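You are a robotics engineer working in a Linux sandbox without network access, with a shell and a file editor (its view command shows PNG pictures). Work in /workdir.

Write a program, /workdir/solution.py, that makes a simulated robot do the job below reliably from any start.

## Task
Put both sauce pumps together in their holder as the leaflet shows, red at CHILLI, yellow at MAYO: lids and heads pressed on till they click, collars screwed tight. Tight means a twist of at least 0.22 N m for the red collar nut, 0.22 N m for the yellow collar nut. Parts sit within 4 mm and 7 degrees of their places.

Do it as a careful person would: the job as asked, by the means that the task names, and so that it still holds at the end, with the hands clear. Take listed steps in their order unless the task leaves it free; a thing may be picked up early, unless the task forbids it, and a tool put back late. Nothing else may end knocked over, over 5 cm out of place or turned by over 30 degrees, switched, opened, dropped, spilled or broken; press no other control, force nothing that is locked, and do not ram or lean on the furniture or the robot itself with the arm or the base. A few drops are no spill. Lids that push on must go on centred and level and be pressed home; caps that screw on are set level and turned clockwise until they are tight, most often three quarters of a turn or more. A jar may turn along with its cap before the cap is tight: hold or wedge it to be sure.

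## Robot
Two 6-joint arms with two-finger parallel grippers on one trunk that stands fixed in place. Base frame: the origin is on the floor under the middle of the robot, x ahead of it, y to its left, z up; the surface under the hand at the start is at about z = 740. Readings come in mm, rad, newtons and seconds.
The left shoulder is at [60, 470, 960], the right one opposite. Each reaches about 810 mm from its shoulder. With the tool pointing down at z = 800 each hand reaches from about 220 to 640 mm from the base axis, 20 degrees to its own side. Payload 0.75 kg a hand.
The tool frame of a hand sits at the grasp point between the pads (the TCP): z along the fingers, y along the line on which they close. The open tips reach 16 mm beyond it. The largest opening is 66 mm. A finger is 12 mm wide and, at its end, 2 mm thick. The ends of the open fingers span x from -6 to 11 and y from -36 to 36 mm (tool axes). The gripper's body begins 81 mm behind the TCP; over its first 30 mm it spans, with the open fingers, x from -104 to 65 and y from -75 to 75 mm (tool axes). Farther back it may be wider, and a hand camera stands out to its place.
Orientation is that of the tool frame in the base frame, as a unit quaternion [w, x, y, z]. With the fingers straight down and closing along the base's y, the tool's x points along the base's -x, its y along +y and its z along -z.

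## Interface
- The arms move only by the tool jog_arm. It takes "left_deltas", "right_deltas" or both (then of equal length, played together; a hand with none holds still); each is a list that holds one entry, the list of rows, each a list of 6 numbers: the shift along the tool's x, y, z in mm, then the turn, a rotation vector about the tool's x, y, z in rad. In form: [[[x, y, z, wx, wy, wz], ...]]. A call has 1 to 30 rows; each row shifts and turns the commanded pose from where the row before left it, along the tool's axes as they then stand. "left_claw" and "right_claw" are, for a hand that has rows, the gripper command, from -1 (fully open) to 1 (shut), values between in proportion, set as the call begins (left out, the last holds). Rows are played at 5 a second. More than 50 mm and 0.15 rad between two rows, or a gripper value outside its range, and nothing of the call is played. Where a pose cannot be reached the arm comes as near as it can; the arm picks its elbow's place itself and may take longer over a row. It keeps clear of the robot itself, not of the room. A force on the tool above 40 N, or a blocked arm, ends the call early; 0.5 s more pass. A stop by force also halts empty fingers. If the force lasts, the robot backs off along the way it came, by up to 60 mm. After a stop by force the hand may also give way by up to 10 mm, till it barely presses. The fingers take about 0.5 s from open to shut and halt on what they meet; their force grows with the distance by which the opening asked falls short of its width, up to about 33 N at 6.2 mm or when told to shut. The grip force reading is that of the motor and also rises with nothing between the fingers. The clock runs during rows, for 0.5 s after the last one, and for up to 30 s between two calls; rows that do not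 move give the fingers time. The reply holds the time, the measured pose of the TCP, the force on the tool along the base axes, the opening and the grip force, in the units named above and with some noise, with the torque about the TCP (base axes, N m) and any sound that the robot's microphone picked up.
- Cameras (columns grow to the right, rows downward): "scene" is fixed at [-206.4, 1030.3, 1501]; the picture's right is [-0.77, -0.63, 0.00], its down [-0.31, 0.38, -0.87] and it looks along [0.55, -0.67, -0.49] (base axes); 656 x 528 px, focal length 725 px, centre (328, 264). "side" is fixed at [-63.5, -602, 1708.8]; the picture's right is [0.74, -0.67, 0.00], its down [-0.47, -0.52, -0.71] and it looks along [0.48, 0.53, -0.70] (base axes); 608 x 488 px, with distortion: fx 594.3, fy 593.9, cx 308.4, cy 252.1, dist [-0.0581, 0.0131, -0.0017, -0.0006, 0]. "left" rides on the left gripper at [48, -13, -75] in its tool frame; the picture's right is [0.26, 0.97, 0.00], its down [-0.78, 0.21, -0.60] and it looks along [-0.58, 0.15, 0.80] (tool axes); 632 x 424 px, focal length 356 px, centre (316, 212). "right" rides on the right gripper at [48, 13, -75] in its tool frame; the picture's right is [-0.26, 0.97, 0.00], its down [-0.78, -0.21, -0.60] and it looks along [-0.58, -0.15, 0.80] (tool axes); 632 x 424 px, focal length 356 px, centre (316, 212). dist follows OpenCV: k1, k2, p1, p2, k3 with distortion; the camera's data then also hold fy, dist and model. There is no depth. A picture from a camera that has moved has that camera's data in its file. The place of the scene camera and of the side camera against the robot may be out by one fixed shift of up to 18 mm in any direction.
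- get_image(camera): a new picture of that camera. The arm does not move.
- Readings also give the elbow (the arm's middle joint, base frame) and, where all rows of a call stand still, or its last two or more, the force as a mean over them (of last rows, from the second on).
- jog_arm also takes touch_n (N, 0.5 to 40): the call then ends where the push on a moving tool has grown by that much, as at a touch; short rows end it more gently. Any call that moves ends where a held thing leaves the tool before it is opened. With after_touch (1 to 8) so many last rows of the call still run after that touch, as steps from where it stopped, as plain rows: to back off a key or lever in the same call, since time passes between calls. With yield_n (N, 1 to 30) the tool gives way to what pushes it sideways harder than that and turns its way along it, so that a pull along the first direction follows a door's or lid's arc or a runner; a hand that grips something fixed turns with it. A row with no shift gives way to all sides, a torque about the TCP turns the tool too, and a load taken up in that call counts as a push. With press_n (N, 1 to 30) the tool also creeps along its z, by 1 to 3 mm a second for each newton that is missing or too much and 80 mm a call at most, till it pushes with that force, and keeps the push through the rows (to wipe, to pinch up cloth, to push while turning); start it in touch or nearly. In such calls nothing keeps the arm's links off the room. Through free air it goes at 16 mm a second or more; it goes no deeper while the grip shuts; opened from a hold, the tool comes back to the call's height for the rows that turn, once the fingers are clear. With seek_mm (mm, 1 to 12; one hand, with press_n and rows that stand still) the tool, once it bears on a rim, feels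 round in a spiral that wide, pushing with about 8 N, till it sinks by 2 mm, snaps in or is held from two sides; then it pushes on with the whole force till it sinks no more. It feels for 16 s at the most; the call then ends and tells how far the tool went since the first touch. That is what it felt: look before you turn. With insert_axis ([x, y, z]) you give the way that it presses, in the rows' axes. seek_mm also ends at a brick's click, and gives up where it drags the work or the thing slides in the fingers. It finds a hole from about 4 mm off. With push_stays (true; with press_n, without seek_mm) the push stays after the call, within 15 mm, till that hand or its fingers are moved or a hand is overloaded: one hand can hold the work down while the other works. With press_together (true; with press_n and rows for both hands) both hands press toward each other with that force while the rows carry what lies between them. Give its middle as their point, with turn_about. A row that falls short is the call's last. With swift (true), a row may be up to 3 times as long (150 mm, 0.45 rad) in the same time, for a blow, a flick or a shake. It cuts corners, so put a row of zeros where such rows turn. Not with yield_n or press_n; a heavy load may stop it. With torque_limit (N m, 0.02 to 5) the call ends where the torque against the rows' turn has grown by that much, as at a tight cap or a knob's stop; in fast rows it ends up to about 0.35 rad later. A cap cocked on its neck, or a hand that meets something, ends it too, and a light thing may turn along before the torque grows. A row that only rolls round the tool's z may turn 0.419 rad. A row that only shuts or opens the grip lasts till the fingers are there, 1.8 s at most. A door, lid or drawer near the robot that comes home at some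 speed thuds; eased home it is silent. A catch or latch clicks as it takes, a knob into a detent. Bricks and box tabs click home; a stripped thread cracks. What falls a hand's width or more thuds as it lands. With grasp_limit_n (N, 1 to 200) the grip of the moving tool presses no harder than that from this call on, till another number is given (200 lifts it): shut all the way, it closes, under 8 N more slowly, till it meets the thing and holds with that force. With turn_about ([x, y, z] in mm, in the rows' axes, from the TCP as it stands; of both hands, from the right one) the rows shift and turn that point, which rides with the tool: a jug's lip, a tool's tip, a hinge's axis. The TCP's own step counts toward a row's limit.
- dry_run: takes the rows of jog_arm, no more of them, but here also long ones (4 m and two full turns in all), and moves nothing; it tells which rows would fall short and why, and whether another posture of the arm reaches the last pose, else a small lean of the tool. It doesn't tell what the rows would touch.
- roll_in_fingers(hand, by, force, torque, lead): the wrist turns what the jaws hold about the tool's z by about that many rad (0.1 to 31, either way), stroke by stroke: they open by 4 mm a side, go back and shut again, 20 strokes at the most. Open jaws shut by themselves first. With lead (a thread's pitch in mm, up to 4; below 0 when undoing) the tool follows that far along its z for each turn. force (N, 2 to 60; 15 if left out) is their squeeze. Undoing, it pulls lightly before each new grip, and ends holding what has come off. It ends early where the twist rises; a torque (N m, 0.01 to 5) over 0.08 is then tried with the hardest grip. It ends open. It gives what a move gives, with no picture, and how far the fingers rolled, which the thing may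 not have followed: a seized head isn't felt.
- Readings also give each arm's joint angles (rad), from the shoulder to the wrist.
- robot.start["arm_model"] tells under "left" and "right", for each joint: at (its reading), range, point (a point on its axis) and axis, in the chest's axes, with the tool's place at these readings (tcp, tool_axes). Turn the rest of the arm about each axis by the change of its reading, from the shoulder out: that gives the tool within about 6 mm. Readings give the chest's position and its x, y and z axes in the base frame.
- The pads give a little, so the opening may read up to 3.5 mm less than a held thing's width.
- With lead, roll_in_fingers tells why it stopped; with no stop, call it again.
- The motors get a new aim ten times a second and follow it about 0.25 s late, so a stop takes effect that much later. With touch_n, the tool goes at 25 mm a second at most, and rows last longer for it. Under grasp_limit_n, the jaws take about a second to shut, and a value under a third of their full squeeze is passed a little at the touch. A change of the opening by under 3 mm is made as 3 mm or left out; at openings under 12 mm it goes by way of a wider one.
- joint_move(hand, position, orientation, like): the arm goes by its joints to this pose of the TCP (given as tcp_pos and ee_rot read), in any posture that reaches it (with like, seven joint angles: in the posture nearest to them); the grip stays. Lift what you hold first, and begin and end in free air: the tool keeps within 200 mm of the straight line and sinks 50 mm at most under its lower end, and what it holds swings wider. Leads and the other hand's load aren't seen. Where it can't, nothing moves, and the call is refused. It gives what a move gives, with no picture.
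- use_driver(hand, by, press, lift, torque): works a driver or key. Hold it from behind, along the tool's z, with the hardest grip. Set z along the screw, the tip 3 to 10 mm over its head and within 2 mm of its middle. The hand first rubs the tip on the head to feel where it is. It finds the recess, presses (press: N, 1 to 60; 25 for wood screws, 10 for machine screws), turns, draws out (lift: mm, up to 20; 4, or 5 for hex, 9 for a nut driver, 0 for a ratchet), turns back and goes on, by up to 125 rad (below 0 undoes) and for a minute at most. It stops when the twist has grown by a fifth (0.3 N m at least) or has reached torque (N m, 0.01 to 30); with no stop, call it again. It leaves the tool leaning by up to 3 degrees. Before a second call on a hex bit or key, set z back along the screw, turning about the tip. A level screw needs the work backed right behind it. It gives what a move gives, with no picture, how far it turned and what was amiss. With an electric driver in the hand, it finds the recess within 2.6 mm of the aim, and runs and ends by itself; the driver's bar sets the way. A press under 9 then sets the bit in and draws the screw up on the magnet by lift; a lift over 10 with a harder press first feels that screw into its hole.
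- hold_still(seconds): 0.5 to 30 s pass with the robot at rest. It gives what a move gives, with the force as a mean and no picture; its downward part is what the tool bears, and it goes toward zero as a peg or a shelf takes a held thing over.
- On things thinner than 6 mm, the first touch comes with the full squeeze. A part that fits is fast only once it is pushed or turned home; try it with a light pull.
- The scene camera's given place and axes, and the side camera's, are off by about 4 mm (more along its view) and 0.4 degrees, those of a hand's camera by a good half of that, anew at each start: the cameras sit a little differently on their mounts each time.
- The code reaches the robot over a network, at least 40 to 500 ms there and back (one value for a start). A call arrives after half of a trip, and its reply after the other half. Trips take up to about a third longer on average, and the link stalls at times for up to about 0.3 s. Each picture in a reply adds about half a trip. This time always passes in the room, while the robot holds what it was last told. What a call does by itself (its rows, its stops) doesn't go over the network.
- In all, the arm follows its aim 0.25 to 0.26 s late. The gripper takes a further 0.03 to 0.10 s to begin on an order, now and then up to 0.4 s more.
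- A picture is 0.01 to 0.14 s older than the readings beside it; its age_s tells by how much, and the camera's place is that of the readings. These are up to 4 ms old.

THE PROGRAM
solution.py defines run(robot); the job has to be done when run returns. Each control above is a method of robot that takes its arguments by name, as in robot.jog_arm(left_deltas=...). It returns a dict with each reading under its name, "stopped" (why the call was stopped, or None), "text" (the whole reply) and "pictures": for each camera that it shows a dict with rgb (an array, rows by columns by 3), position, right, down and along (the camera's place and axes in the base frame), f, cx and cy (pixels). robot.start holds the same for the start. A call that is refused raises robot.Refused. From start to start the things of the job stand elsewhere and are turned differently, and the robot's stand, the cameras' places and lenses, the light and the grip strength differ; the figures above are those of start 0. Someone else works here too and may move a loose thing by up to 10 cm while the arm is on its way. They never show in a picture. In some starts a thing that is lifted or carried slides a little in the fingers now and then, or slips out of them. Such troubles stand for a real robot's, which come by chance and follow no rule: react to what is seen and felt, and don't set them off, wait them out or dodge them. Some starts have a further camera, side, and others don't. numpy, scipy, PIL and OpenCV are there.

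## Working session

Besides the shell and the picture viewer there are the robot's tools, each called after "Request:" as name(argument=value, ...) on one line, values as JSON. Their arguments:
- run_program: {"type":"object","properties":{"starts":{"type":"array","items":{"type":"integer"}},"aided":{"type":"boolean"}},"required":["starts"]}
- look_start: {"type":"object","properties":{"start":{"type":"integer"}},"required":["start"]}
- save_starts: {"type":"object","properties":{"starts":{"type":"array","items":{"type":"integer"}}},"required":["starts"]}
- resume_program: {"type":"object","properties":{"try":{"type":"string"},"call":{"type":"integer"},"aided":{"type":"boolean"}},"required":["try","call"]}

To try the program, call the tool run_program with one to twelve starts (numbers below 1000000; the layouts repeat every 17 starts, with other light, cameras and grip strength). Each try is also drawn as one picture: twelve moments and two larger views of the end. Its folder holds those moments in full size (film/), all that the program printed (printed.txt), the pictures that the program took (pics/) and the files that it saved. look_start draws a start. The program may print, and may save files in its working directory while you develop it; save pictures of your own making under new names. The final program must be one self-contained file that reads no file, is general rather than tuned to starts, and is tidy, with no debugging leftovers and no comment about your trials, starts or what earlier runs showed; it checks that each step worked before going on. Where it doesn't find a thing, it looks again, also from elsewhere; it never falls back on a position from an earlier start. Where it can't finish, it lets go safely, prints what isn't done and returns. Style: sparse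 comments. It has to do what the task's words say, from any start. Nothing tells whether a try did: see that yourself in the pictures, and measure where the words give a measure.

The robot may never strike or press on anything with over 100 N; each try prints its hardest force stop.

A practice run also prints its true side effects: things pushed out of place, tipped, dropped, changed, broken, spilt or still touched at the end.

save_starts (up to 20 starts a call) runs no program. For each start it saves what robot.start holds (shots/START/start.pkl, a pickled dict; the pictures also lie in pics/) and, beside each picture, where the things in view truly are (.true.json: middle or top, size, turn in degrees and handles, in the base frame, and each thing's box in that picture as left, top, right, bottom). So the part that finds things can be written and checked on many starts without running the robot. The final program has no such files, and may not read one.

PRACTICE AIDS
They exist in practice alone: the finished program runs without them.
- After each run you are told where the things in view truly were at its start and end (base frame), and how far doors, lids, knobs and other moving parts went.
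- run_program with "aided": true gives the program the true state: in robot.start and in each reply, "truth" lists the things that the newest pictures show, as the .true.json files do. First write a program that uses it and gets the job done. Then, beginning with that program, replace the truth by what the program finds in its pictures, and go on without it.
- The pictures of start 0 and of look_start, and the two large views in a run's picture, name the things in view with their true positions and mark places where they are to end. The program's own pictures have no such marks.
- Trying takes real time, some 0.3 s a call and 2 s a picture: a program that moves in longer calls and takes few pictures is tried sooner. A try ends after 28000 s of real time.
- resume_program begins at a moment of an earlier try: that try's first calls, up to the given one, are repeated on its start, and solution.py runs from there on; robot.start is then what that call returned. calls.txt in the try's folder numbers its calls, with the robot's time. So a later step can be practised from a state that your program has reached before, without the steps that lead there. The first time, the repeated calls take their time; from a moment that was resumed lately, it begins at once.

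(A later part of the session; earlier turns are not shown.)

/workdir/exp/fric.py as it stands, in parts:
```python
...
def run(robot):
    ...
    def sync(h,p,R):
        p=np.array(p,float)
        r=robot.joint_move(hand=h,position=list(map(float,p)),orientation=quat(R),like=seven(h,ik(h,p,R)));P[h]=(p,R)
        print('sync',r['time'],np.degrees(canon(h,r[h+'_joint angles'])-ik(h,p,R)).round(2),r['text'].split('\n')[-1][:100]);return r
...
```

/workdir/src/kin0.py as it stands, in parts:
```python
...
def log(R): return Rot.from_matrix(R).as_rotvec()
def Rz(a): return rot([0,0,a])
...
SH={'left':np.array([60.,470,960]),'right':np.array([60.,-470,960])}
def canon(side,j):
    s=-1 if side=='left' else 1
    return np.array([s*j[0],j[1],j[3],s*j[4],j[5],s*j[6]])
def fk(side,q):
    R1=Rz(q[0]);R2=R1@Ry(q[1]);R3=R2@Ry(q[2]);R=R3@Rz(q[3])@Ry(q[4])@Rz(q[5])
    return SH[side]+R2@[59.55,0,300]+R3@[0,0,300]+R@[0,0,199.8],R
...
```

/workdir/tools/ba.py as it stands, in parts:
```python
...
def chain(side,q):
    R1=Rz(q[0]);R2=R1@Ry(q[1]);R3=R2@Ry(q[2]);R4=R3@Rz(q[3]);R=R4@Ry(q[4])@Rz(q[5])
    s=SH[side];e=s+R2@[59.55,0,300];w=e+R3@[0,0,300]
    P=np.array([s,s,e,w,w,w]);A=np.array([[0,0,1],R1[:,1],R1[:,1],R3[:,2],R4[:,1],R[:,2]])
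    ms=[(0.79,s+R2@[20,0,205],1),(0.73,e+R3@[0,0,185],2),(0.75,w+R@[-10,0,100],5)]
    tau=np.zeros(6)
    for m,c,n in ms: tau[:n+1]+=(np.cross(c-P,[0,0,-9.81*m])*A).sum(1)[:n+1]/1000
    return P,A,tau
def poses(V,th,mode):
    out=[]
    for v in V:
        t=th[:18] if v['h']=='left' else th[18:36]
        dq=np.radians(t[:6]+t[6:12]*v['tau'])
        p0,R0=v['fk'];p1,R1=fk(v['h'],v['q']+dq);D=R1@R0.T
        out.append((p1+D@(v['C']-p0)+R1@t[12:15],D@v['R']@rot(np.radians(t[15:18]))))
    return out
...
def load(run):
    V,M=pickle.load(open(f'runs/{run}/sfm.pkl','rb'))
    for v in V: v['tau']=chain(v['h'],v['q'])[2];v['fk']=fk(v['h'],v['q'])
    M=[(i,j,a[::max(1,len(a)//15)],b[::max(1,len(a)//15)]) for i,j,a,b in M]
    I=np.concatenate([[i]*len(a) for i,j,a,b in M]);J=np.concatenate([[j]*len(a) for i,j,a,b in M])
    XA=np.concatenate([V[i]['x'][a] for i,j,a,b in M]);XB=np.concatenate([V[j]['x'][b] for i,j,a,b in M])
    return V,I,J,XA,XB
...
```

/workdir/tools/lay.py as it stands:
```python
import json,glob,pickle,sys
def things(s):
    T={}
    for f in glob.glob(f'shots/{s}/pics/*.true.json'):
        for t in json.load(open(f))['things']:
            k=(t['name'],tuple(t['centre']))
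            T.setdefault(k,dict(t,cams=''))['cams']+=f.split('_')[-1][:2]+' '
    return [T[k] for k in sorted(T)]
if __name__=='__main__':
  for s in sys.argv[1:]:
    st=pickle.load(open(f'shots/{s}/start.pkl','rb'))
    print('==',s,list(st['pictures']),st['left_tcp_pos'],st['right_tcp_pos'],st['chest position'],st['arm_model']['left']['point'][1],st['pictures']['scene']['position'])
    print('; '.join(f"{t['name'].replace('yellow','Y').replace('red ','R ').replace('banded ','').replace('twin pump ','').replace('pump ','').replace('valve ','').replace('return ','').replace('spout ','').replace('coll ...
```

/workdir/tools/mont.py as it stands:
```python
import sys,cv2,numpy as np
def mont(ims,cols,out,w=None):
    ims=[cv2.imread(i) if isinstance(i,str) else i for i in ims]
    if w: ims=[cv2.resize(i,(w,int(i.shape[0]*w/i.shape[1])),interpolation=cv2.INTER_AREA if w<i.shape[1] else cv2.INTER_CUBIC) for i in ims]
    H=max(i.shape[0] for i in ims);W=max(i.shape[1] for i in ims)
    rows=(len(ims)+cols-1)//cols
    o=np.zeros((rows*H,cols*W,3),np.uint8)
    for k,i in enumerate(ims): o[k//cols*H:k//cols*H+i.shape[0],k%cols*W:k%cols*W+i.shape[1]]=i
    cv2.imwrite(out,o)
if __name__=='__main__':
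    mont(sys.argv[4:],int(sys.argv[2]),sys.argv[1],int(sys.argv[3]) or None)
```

View /workdir/view/a.png

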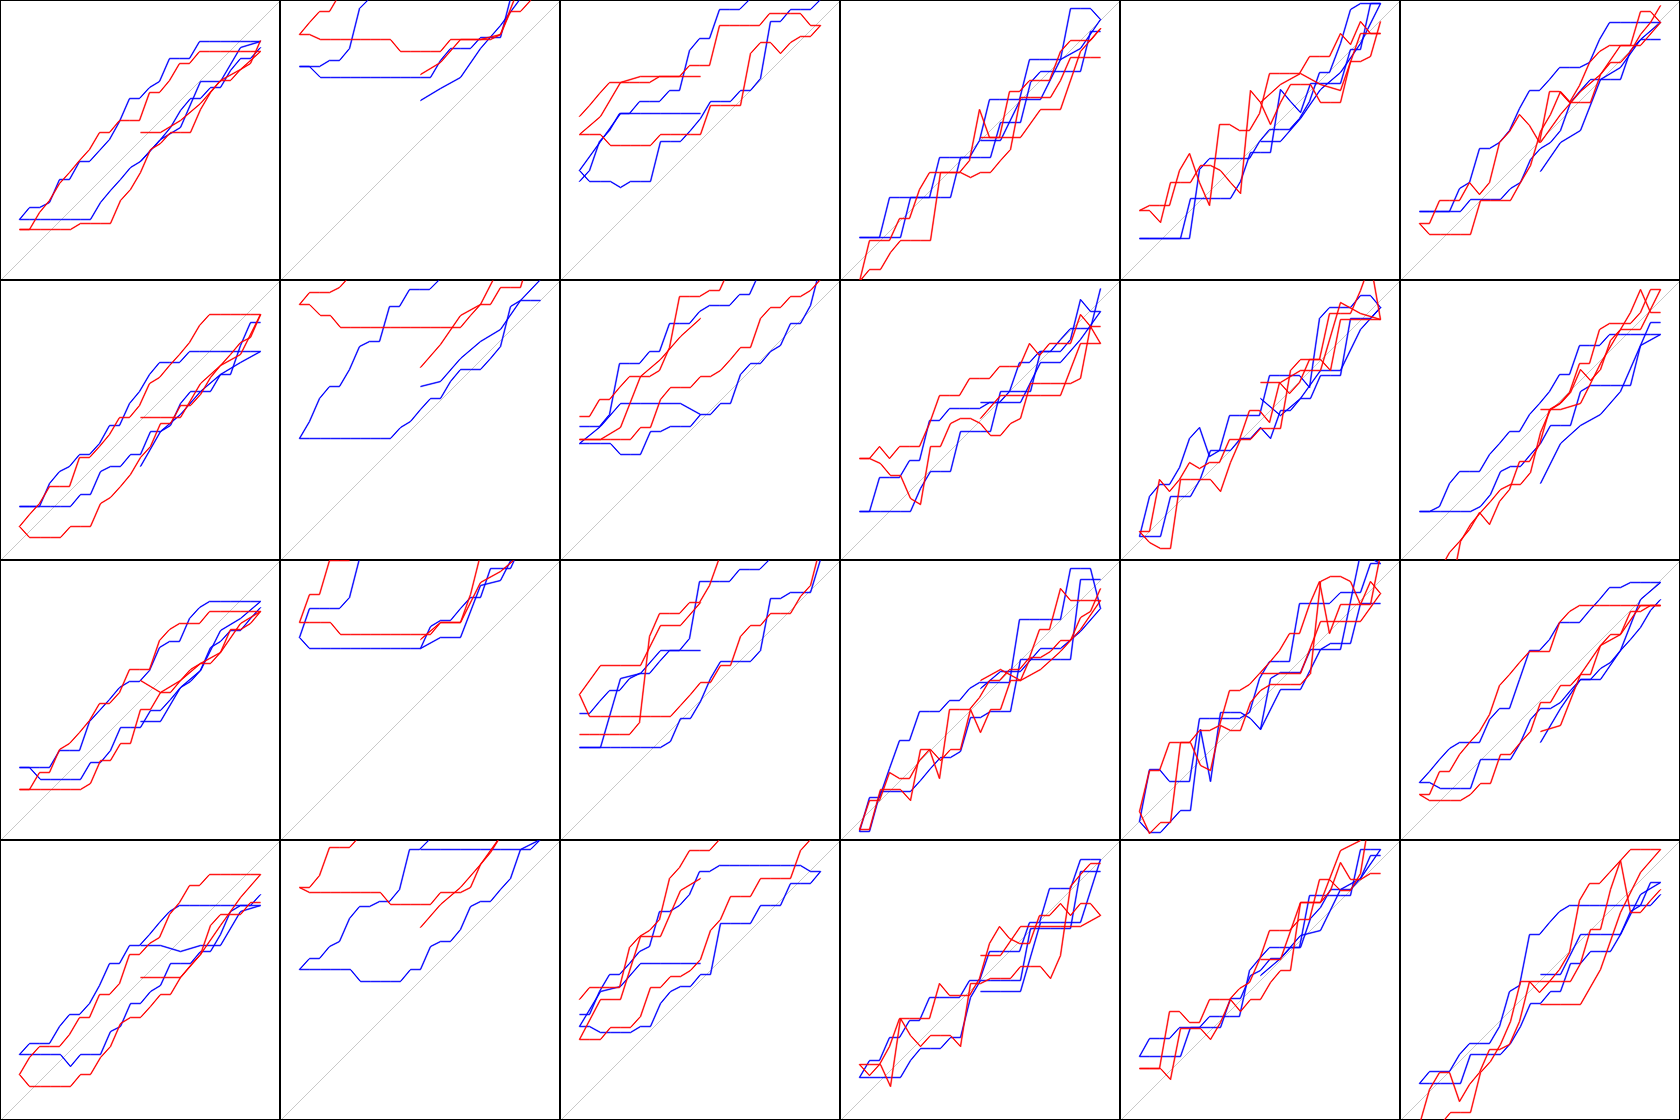

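View /workdir/view/b.png

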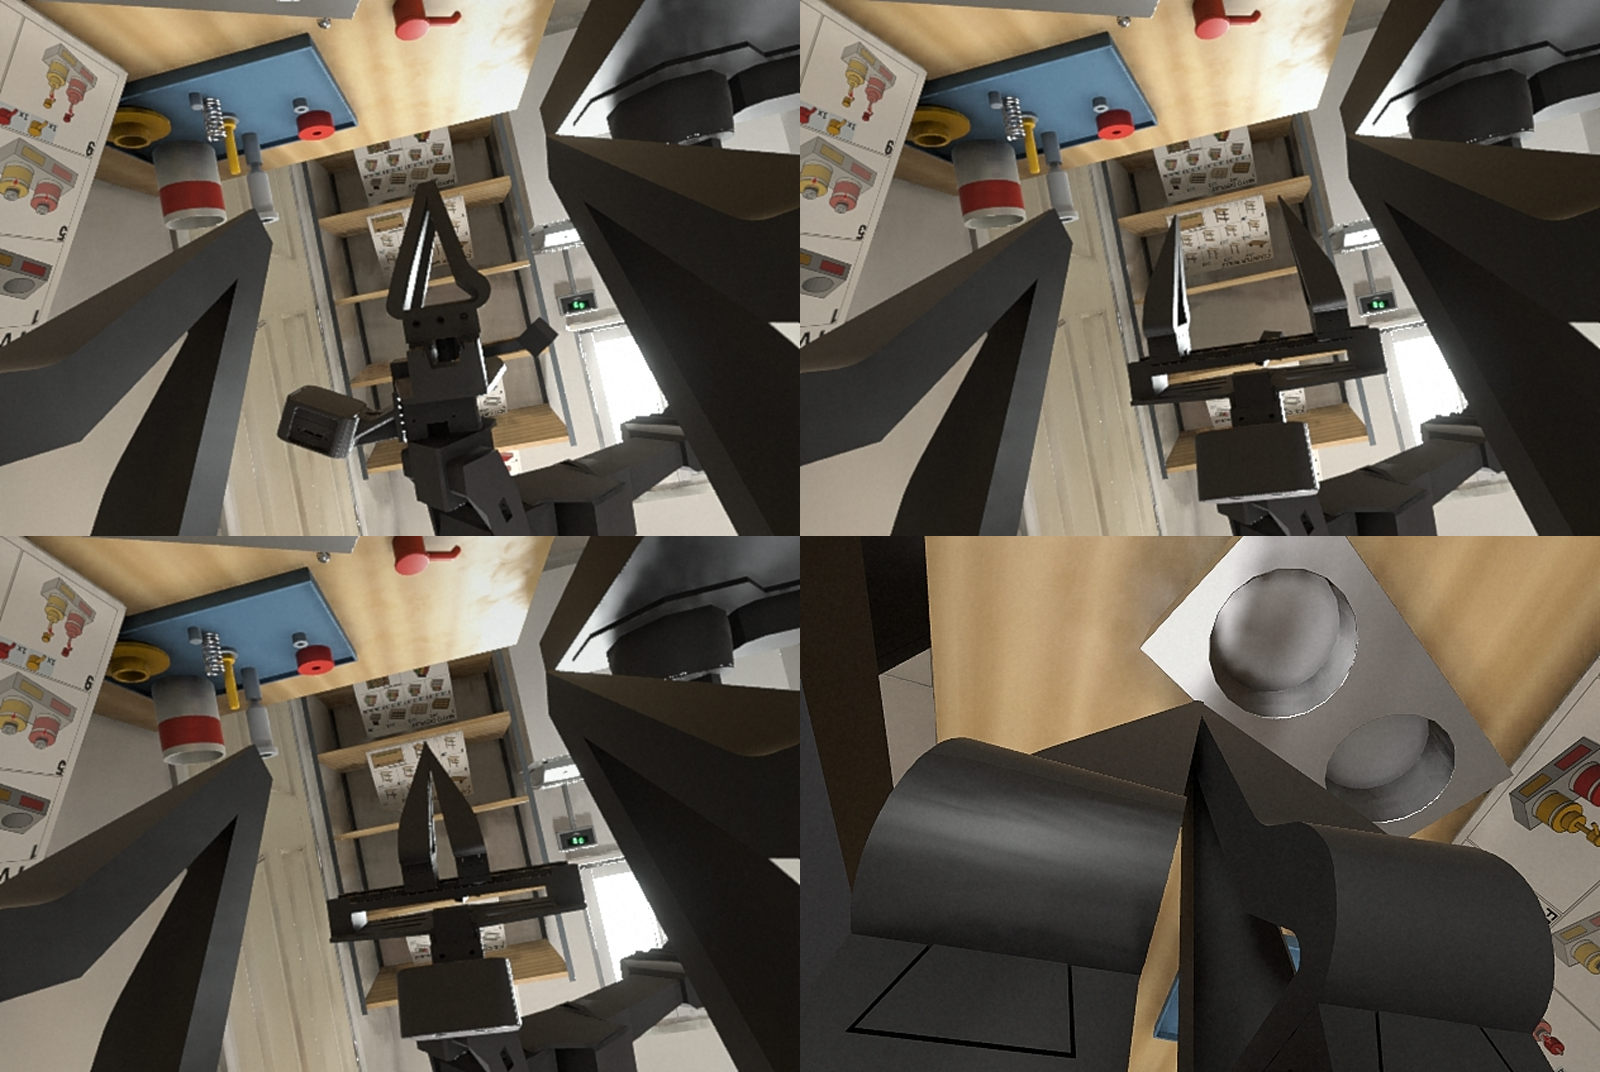

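```bash
cd /workdir; cat > /tmp/a.py <<'E'
import sys,glob; sys.path.insert(0,'src');sys.path.insert(0,'tools')
from ba import *
from mont import mont
L=pickle.load(open('runs/006_start0/log2.pkl','rb'));th=pickle.load(open('runs/005_start0/th.pkl','rb'))
ims=[]
for l,(ax,off) in zip(L,((0,-40),(1,0),(1,0))):
    im=l['im'];q=canon('right',l['r']['right_joint angles'])
    v=dict(h='right',q=q,tau=chain('right',q)[2],fk=fk('right',q),C=im['position'],R=np.array([im['right'],im['down'],im['along']]).T)
    C,R=poses([v],th,0)[0]
    d=th[:6].copy();d[5]=-0.66
    p,Rt=fk('left',canon('left',l['r']['left_joint angles'])+np.radians(d))
    for off in ([off,0] if ax==0 else [off]):
        a,z=np.meshgrid(np.arange(-130,100,1/3.5),np.arange(-200,30,1/3.5))
        X=np.zeros(a.shape+(3,));X[...,ax]=a;X[...,1-ax]=off;X[...,2]=z
        Y=(X@Rt.T+p-C)@R;u=(Y[...,:2]/Y[...,2:]*356+[315.5,211.5]).astype(np.float32)
        o=cv2.remap((255*(im['rgb'][...,::-1]/255)**0.5).astype(np.uint8),u[...,0],u[...,1],cv2.INTER_CUBIC)
        for t in range(-120,100,20): cv2.line(o,(int((t+130)*3.5),0),(int((t+130)*3.5),900),(0,255,0));cv2.putText(o,str(t),(int((t+130)*3.5),12),0,.45,(0,0,255))
        for t in range(-180,30,20): cv2.line(o,(0,int((t+200)*3.5)),(900,int((t+200)*3.5)),(0,255,0));cv2.putText(o,str(t),(0,int((t+200)*3.5)),0,.45,(0,0,255))
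        ims.append(o)
mont(ims,2,'view/a.png')
E
python3 /tmp/a.py
```

```text
(no output)
```

View /workdir/view/a.png

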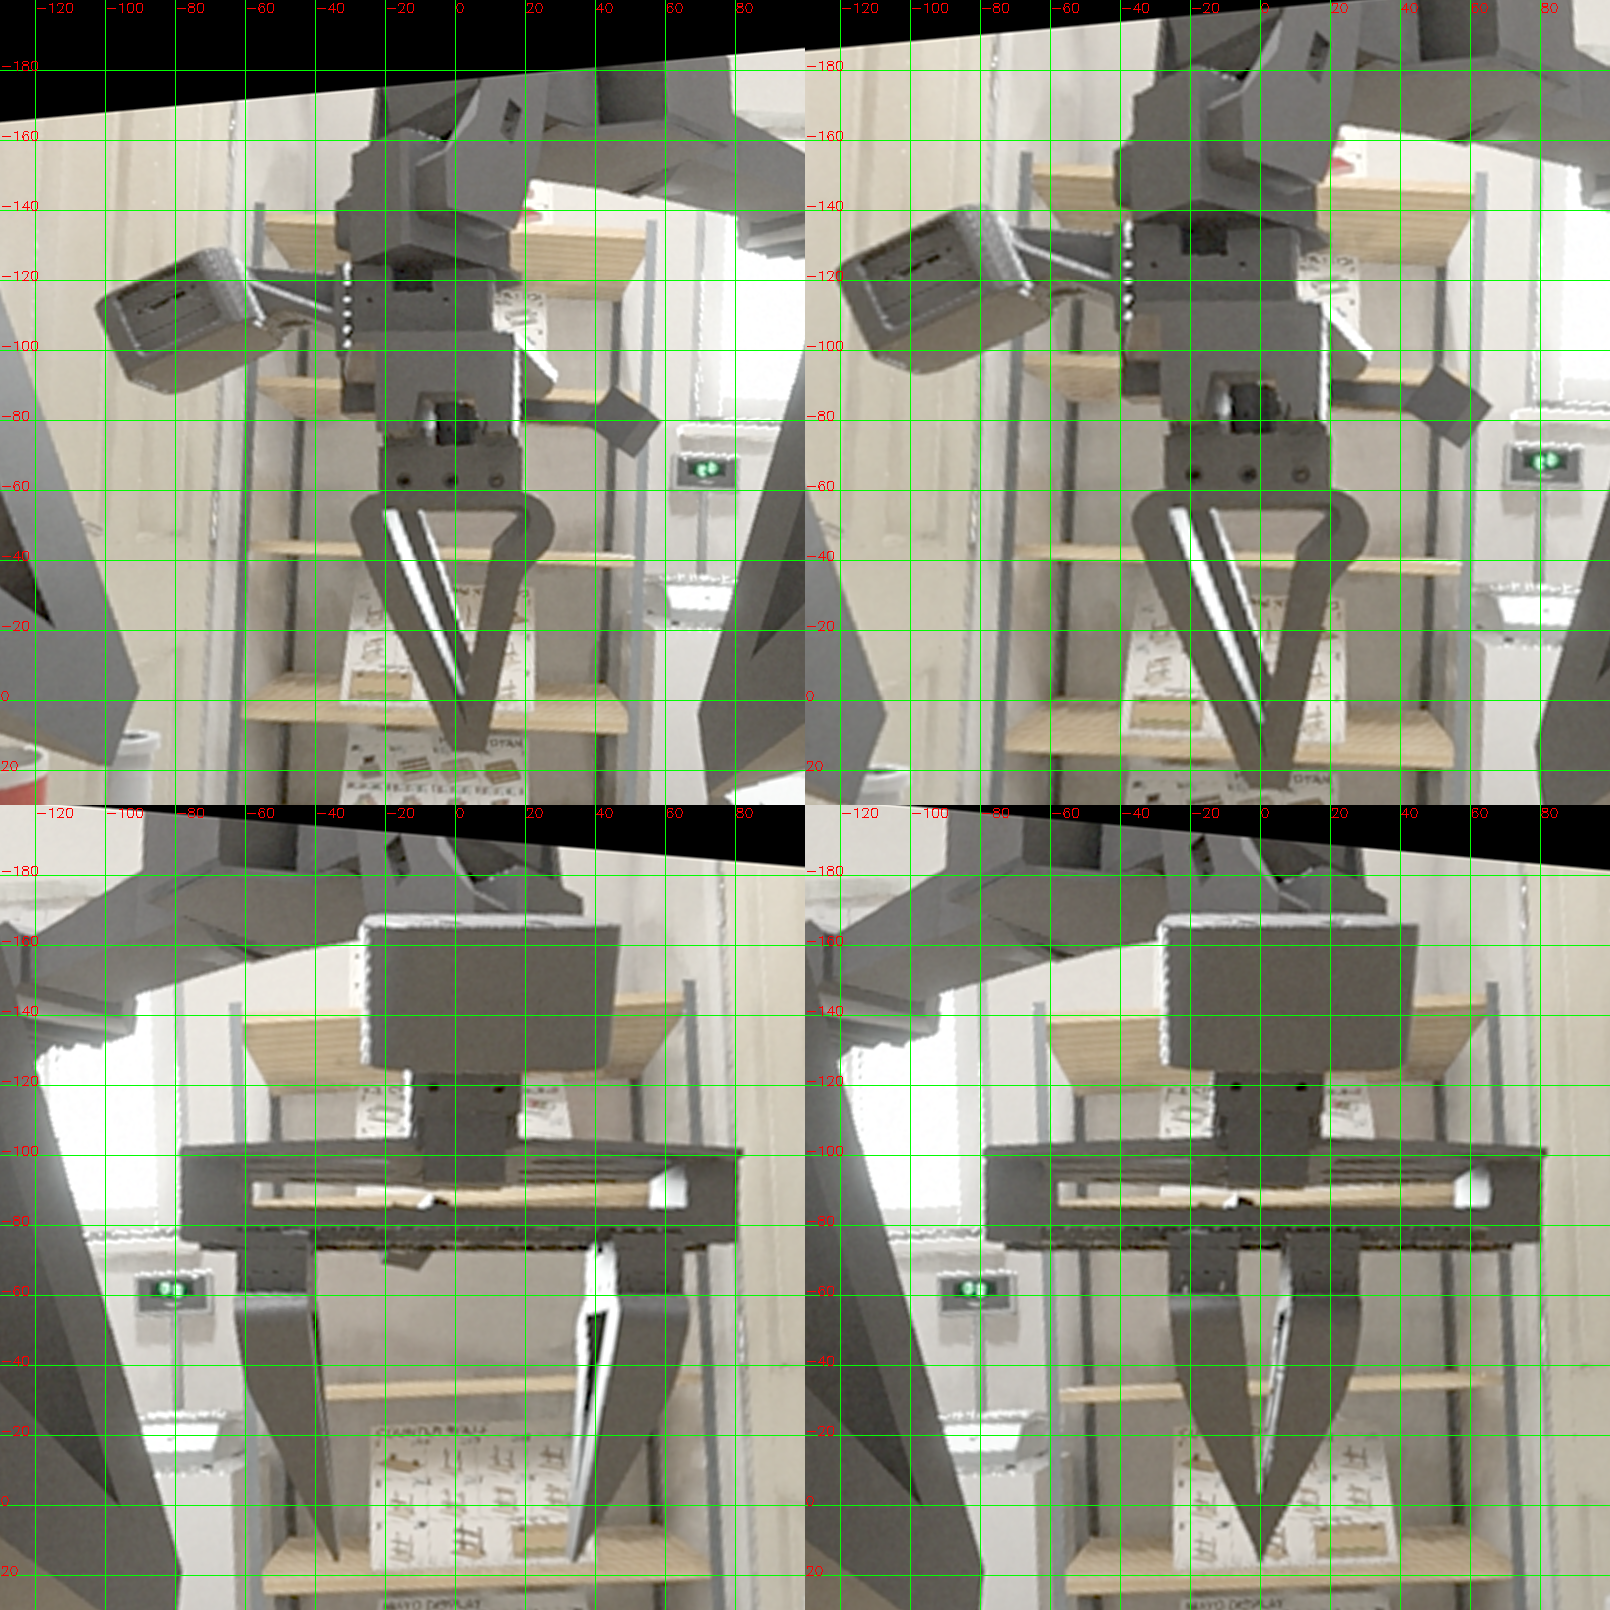

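```bash
cd /workdir; cat > tools/prof.py <<'E'
import sys,glob; sys.path.insert(0,'src');sys.path.insert(0,'tools')
from ba import *
from mont import mont
from lay import things
cands={}
for s in (0,2,9):
    L=pickle.load(open(f'runs/005_start{s}/log.pkl','rb'));th=pickle.load(open(f'runs/005_start{s}/th.pkl','rb'))
    V=load(f'005_start{s}')[0];PS=poses(V,th,0)
    for l,(C,R) in zip(L,PS):
        for t in things(s):
            if t['tilt']: continue
            X=np.array([*t['centre'][:2],t['foot_top_z'][0]]);ok=True
            for z in (0,t['size'][2]):
                Y=(X+[0,0,z]-C)@R;u=Y[:2]/Y[2]*356+[316,212]
                ok&=Y[2]>0 and ((225<u[0]<400 and 20<u[1]<400) or (50<u[0]<580 and 20<u[1]<80))
            if ok: cands.setdefault(t['name'].split()[-1],[]).append((np.linalg.norm(X-C),X,C,R,l['im']['rgb'],t))
ims=[]
for n,c in cands.items():
    c.sort(key=lambda a:a[0])
    for d,X,C,R,rgb,t in c[:1 if n!='holder' else 2]:
        S=max(t['size'])*1.3;k=560/S
        a,z=np.meshgrid(np.arange(560)/k-S/2,t['size'][2]/2+S/2-np.arange(560)/k)
        e=np.cross(X-C,[0,0,1]);e/=np.linalg.norm(e);f=np.array([0,0,1.]);z0=t['size'][2]/2
        if n=='holder':
            M=Rz(np.radians(t['yaw']));e,f=M[:,0],M[:,1];X=X+[0,0,55];z=z-z0;z0=0
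        Y=(X+a[...,None]*e+z[...,None]*f-C)@R;u=(Y[...,:2]/Y[...,2:]*356+[315.5,211.5]).astype(np.float32)
        o=cv2.remap(rgb[...,::-1].copy(),u[...,0],u[...,1],cv2.INTER_CUBIC)
        st=20 if S>200 else 10 if S>60 else 5
        for g in range(-200,200,st):
            x=int((g+S/2)*k);y=int((z0+S/2-g)*k)
            o2=o.copy();cv2.line(o2,(x,0),(x,600),(0,255,0));cv2.line(o2,(0,y),(600,y),(0,255,0));o=cv2.addWeighted(o,.6,o2,.4,0)
            cv2.putText(o,str(g),(x,12),0,.4,(0,0,0));cv2.putText(o,str(g),(0,y),0,.4,(0,0,0))
        cv2.putText(o,'%s d%.0f el%.0f'%(n,d,np.degrees(np.arcsin((C-X)[2]/d))),(200,550),0,.6,(255,255,255));ims.append(o)
mont(ims,3,'view/a.png')
E
python3 tools/prof.py
```

```text
(no output)
```

View /workdir/view/a.png

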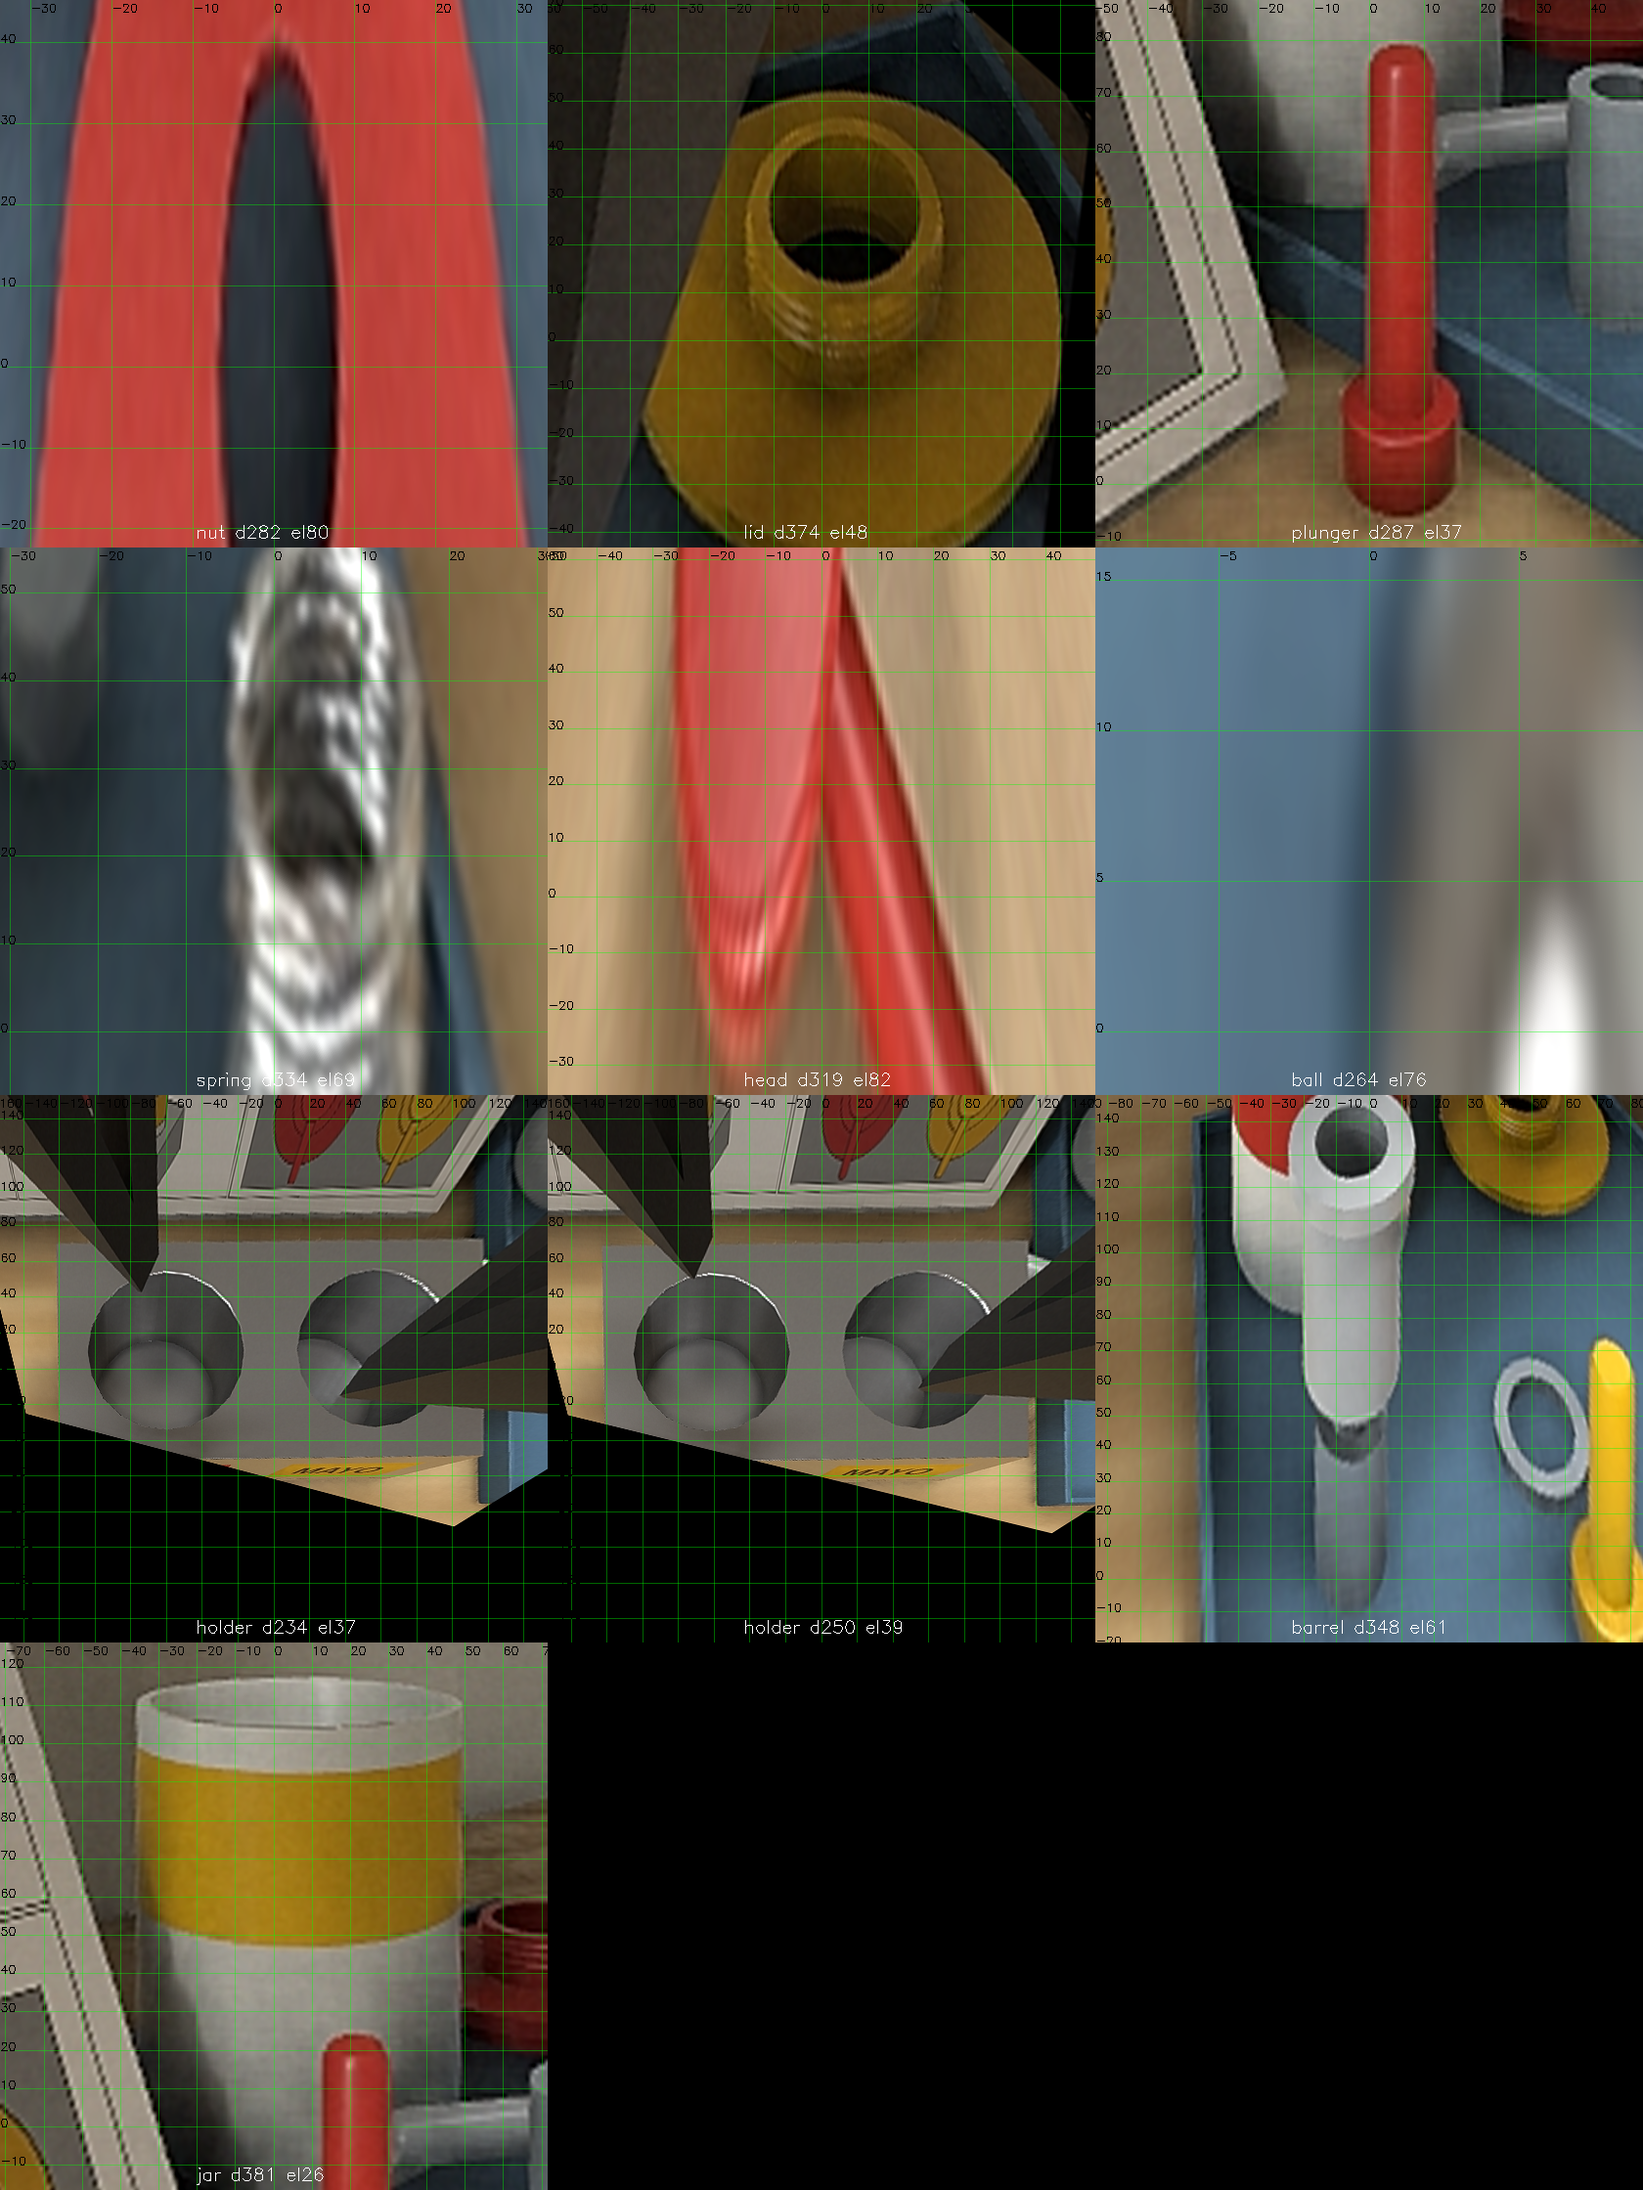

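```bash
cd /workdir
cat > src/a_geom.py <<'E'
"""Assembles the twin sauce pump with two arms, guided by the hand cameras. Units: mm, rad, N."""
import os

os.environ.setdefault("OPENBLAS_NUM_THREADS", "1")

import itertools

import cv2
import numpy as np
from scipy import ndimage
from scipy.spatial.transform import Rotation

cv2.setNumThreads(1)

DEG = np.pi / 180
X, Y, Z = np.eye(3)
TABLE = 740.0


# ---------------------------------------------------------------- geometry

def norm(v):
    return np.linalg.norm(v, axis=-1)


def unit(v):
    return v / np.maximum(norm(v), 1e-9)[..., None]


def rot(v):
    return cv2.Rodrigues(np.asarray(v, float))[0]


def rotvec(R):
    return Rotation.from_matrix(R).as_rotvec()


def heading(angle):
    return np.stack([np.cos(angle), np.sin(angle), np.zeros_like(angle, float)], -1)


def bearing(v):
    return np.arctan2(v[1], v[0])


def wrap(angle):
    return (angle + np.pi) % (2 * np.pi) - np.pi


def angle_between(a, b):
    return np.arccos(np.clip(unit(a) @ unit(b), -1, 1))


def swing(a, b):
    """The smallest rotation that takes direction a to direction b."""
    return rot(unit(np.cross(a, b + 1e-7 * X)) * angle_between(a, b))


def pose(p=(0, 0, 0), R=None):
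    T = np.eye(4)
    T[:3, 3] = p
    if R is not None:
        T[:3, :3] = R
    return T


def inv(T):
    return pose(-T[:3, :3].T @ T[:3, 3], T[:3, :3].T)


def apply(T, P):
    return np.asarray(P, float) @ T[:3, :3].T + T[:3, 3]


def unapply(T, P):
    return (P - T[:3, 3]) @ T[:3, :3]


def shifted(T, v):
    return pose(T[:3, 3] + v, T[:3, :3])


def turned(T, R, about):
    return pose(about + R @ (T[:3, 3] - about), R @ T[:3, :3])


def nudged(T, d):
    return pose(T[:3, 3] + d[:3], rot(d[3:]) @ T[:3, :3])


def offset(T, origin):
    return np.r_[T[:3, 3] - origin[:3, 3], rotvec(T[:3, :3] @ origin[:3, :3].T)]


def grid(*axes):
    return np.stack(np.meshgrid(*axes, indexing="ij"), -1).reshape(-1, len(axes)).astype(float)


def line_points(a, b, step):
    n = max(1, int(norm(b - a) / step))
    return a + np.outer((np.arange(n) + 0.5) / n, b - a), np.tile(unit(b - a), (n, 1))


def circle_points(r, z, step):
    angle = np.linspace(0, 2 * np.pi, max(12, int(2 * np.pi * r / step)), endpoint=False)
    return r * heading(angle) + z * Z, heading(angle + np.pi / 2)


def joined(pairs):
    return tuple(np.concatenate(column) for column in zip(*pairs))


class Lathe:
    """A solid of revolution about z; the (r, z) profile runs anticlockwise."""

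    def __init__(self, profile, rims=None):
        self.profile = np.array(profile, float)
        self.a, self.b = self.profile, np.roll(self.profile, -1, 0)
        if rims is None:
            out = self.b - self.a
            into = np.roll(out, 1, 0)
            convex = into[:, 0] * out[:, 1] - into[:, 1] * out[:, 0] >= 0
            rims = self.a[convex & (self.a[:, 0] > 0)]
        self.rims = rims
        self.radius, self.top = self.profile.max(0)
        self.foot = self.profile[:, 1].min()
        solid = np.zeros((int(4 * (self.top - self.foot + 40)), int(4 * (self.radius + 20))), np.uint8)
        cv2.fillPoly(solid, [np.rint(4 * (self.profile + [0, 20 - self.foot])).astype(np.int32)], 1)
        self.field = (cv2.distanceTransform(1 - solid, cv2.DIST_L2, 5) - cv2.distanceTransform(solid, cv2.DIST_L2, 5)) / 4
        self.corners = grid([-self.radius, self.radius], [-self.radius, self.radius], [self.foot, self.top])

    def edges(self, eye, step):
        found = [circle_points(r, z, step) for r, z in self.rims]
        for (r0, z0), (r1, z1) in zip(self.a, self.b):
            if z1 - z0 > 2:
                c = (r0 + (r1 - r0) * (eye[2] - z0) / (z1 - z0)) / max(norm(eye[:2]), 1e-6)
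                for side in (-1, 1) if abs(c) < 1 else ():
                    out = heading(bearing(eye) + side * np.arccos(c))
                    found.append(line_points(r0 * out + z0 * Z, r1 * out + z1 * Z, step))
        return joined(found)

    def hit(self, eye, rays):
        (r0, z0), (r1, z1) = self.a.T, self.b.T
        flat = z0 == z1
        slope = (r1 - r0) / np.where(flat, 1, z1 - z0)
        dz = rays[:, 2:] + 1e-12
        rr, er, ee = (rays[:, :2] ** 2).sum(1, keepdims=True), rays[:, :2] @ eye[:2, None], eye[:2] @ eye[:2]
        t = (z0 - eye[2]) / dz
        r = np.sqrt(np.maximum(rr * t * t + 2 * er * t + ee, 0))
        first = np.where(flat & ((r - r0) * (r - r1) <= 0) & (t > 0), t, np.inf)
        k = r0 + slope * (eye[2] - z0)
        a, b, c = rr - (slope * dz) ** 2 + 1e-12, er - k * slope * dz, ee - k * k
        disc = b * b - a * c
        for side in (-1, 1):
            t = (-b + side * np.sqrt(np.abs(disc))) / a
            z = eye[2] + t * dz
            first = np.minimum(first, np.where(~flat & (disc > 0) & ((z - z0) * (z - z1) <= 0) & (t > 0), t, np.inf))
        return first.min(1)

    def distance(self, P):
        r, z = np.hypot(P[..., 0], P[..., 1]), P[..., 2]
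        far = np.hypot(np.maximum(r - self.radius, 0), z - np.clip(z, self.foot, self.top))
        i = np.clip(4 * (z + 20 - self.foot) + 0.5, 0, self.field.shape[0] - 1).astype(int)
        j = np.clip(4 * r + 0.5, 0, self.field.shape[1] - 1).astype(int)
        return np.where(far < 19, self.field[i, j], far)


class Box:
    def __init__(self, low, high):
        self.low, self.high = np.array(low, float), np.array(high, float)
        self.corners = grid(*zip(low, high))

    def edges(self, eye, step):
        return joined([line_points(a, b, step) for a, b in itertools.combinations(self.corners, 2) if (a != b).sum() == 1])

    def hit(self, eye, rays):
        a, b = (self.low - eye) / (rays + 1e-12), (self.high - eye) / (rays + 1e-12)
        enter, leave = np.minimum(a, b).max(1), np.maximum(a, b).min(1)
        return np.where((enter < leave) & (enter > 0), enter, np.inf)

    def distance(self, P):
        d = np.maximum(self.low - P, P - self.high)
        return norm(np.maximum(d, 0)) + np.minimum(d.max(-1), 0)


class Sphere:
    def __init__(self, radius):
        self.radius = radius
        self.corners = grid(*[(-radius, radius)] * 3)

    def edges(self, eye, step):
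        z = self.radius ** 2 / norm(eye)
        R = swing(Z, unit(eye))
        return tuple(v @ R.T for v in circle_points(np.sqrt(self.radius ** 2 - z * z), z, step))

    def hit(self, eye, rays):
        b = rays @ eye
        disc = b * b - eye @ eye + self.radius ** 2
        return np.where((disc > 0) & (b < 0), -b - np.sqrt(np.abs(disc)), np.inf)

    def distance(self, P):
        return norm(P) - self.radius


class Shape:
    """A union of solids, each at its own pose."""

    def __init__(self, *solids):
        self.solids = [s if isinstance(s, tuple) else (s, pose()) for s in solids]
        corners = np.concatenate([apply(T, s.corners) for s, T in self.solids])
        self.low, self.high = corners.min(0), corners.max(0)
        self.corners = grid(*zip(self.low, self.high))
        self.middle, self.reach = (self.low + self.high) / 2, norm(self.high - self.low) / 2

    def edges(self, eye, step):
        found = []
        for solid, T in self.solids:
            P, D = solid.edges(unapply(T, eye), step)
            found.append((apply(T, P), D @ T[:3, :3].T))
        P, D = joined(found)
        seen = self.hit(eye, unit(P - eye)) > norm(P - eye) - 1.0
        return P[seen], D[seen]

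    def hit(self, eye, rays):
        return np.min([s.hit(unapply(T, eye), rays @ T[:3, :3]) for s, T in self.solids], 0)

    def distance(self, P):
        return np.min([s.distance(unapply(T, P)) for s, T in self.solids], 0)


class Bored(Shape):
    """The first solid with the others cut out of its top."""

    def hit(self, eye, rays):
        t = self.solids[0][0].hit(eye, rays)
        P = eye + np.minimum(t, 1e4)[:, None] * rays
        for well, T in self.solids[1:]:
            local = unapply(T, P)
            r, down = local[:, :2], np.minimum(rays[:, 2], -1e-9)
            a, b = (rays[:, :2] ** 2).sum(1) + 1e-12, (r * rays[:, :2]).sum(1)
            wall = (-b + np.sqrt(np.abs(b * b - a * ((r * r).sum(1) - well.radius ** 2)))) / a
            inside = (norm(r) < well.radius) & (local[:, 2] > well.top - 0.01)
            t = np.where(inside, t + np.minimum(wall, (well.foot - well.top) / down), t)
        return t

    def distance(self, P):
        d = self.solids[0][0].distance(P)
        for well, T in self.solids[1:]:
            local = unapply(T, P)
            d = np.maximum(d, np.minimum(well.radius - norm(local[..., :2]), local[..., 2] - well.foot))
        return d


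def tube(inner, outer, foot, top):
    return Lathe([(inner, foot), (outer, foot), (outer, top), (inner, top)])
E
cat > /tmp/a.py <<'E'
import sys,glob; sys.path.insert(0,'src');sys.path.insert(0,'tools')
from ba import *
from mont import mont
s=2
L=pickle.load(open(f'runs/005_start{s}/log.pkl','rb'));th=pickle.load(open(f'runs/005_start{s}/th.pkl','rb'))
V=load(f'005_start{s}')[0];PS=poses(V,th,0)
y,x=np.meshgrid(np.arange(720,-1000,-1.),np.arange(900,180,-1.));st=[]
for h in SH:
  G=np.array([l['im']['rgb'].mean(2) for l in L if l['h']==h]);m=cv2.erode((np.percentile(G,70,axis=0)>75).astype(np.uint8),np.ones((13,13),np.uint8))
  for l,(C,R) in list(zip(L,PS))[::2]:
    if l['h']!=h: continue
    Y=(np.stack([x,y,0*x+750],-1)-C)@R;u=(Y[...,:2]/np.maximum(Y[...,2:],1)*356+[315.5,211.5]).astype(np.float32)
    w=cv2.remap(m,u[...,0],u[...,1],cv2.INTER_NEAREST)*((C[2]-750)/np.linalg.norm(Y,axis=-1))**8
    o=cv2.remap(l['im']['rgb'],u[...,0],u[...,1],cv2.INTER_LINEAR)
    st=[o*w[...,None],w] if not st else [st[0]+o*w[...,None],st[1]+w]
o=(st[0]/(st[1][...,None]+1e-9)).astype(np.uint8)[...,::-1].copy()
for g in range(-1000,1000,50):
    o2=o.copy();cv2.line(o2,(720-g,0),(720-g,900),(0,255,0));cv2.line(o2,(0,900-g),(1800,900-g),(0,255,0));o=cv2.addWeighted(o,.7,o2,.3,0)
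    cv2.putText(o,str(g),(720-g,12),0,.4,(0,0,255));cv2.putText(o,str(g),(0,900-g),0,.4,(0,0,255))
cv2.imwrite('view/a.png',o)
E
python3 /tmp/a.py
```

```text
(no output)
```

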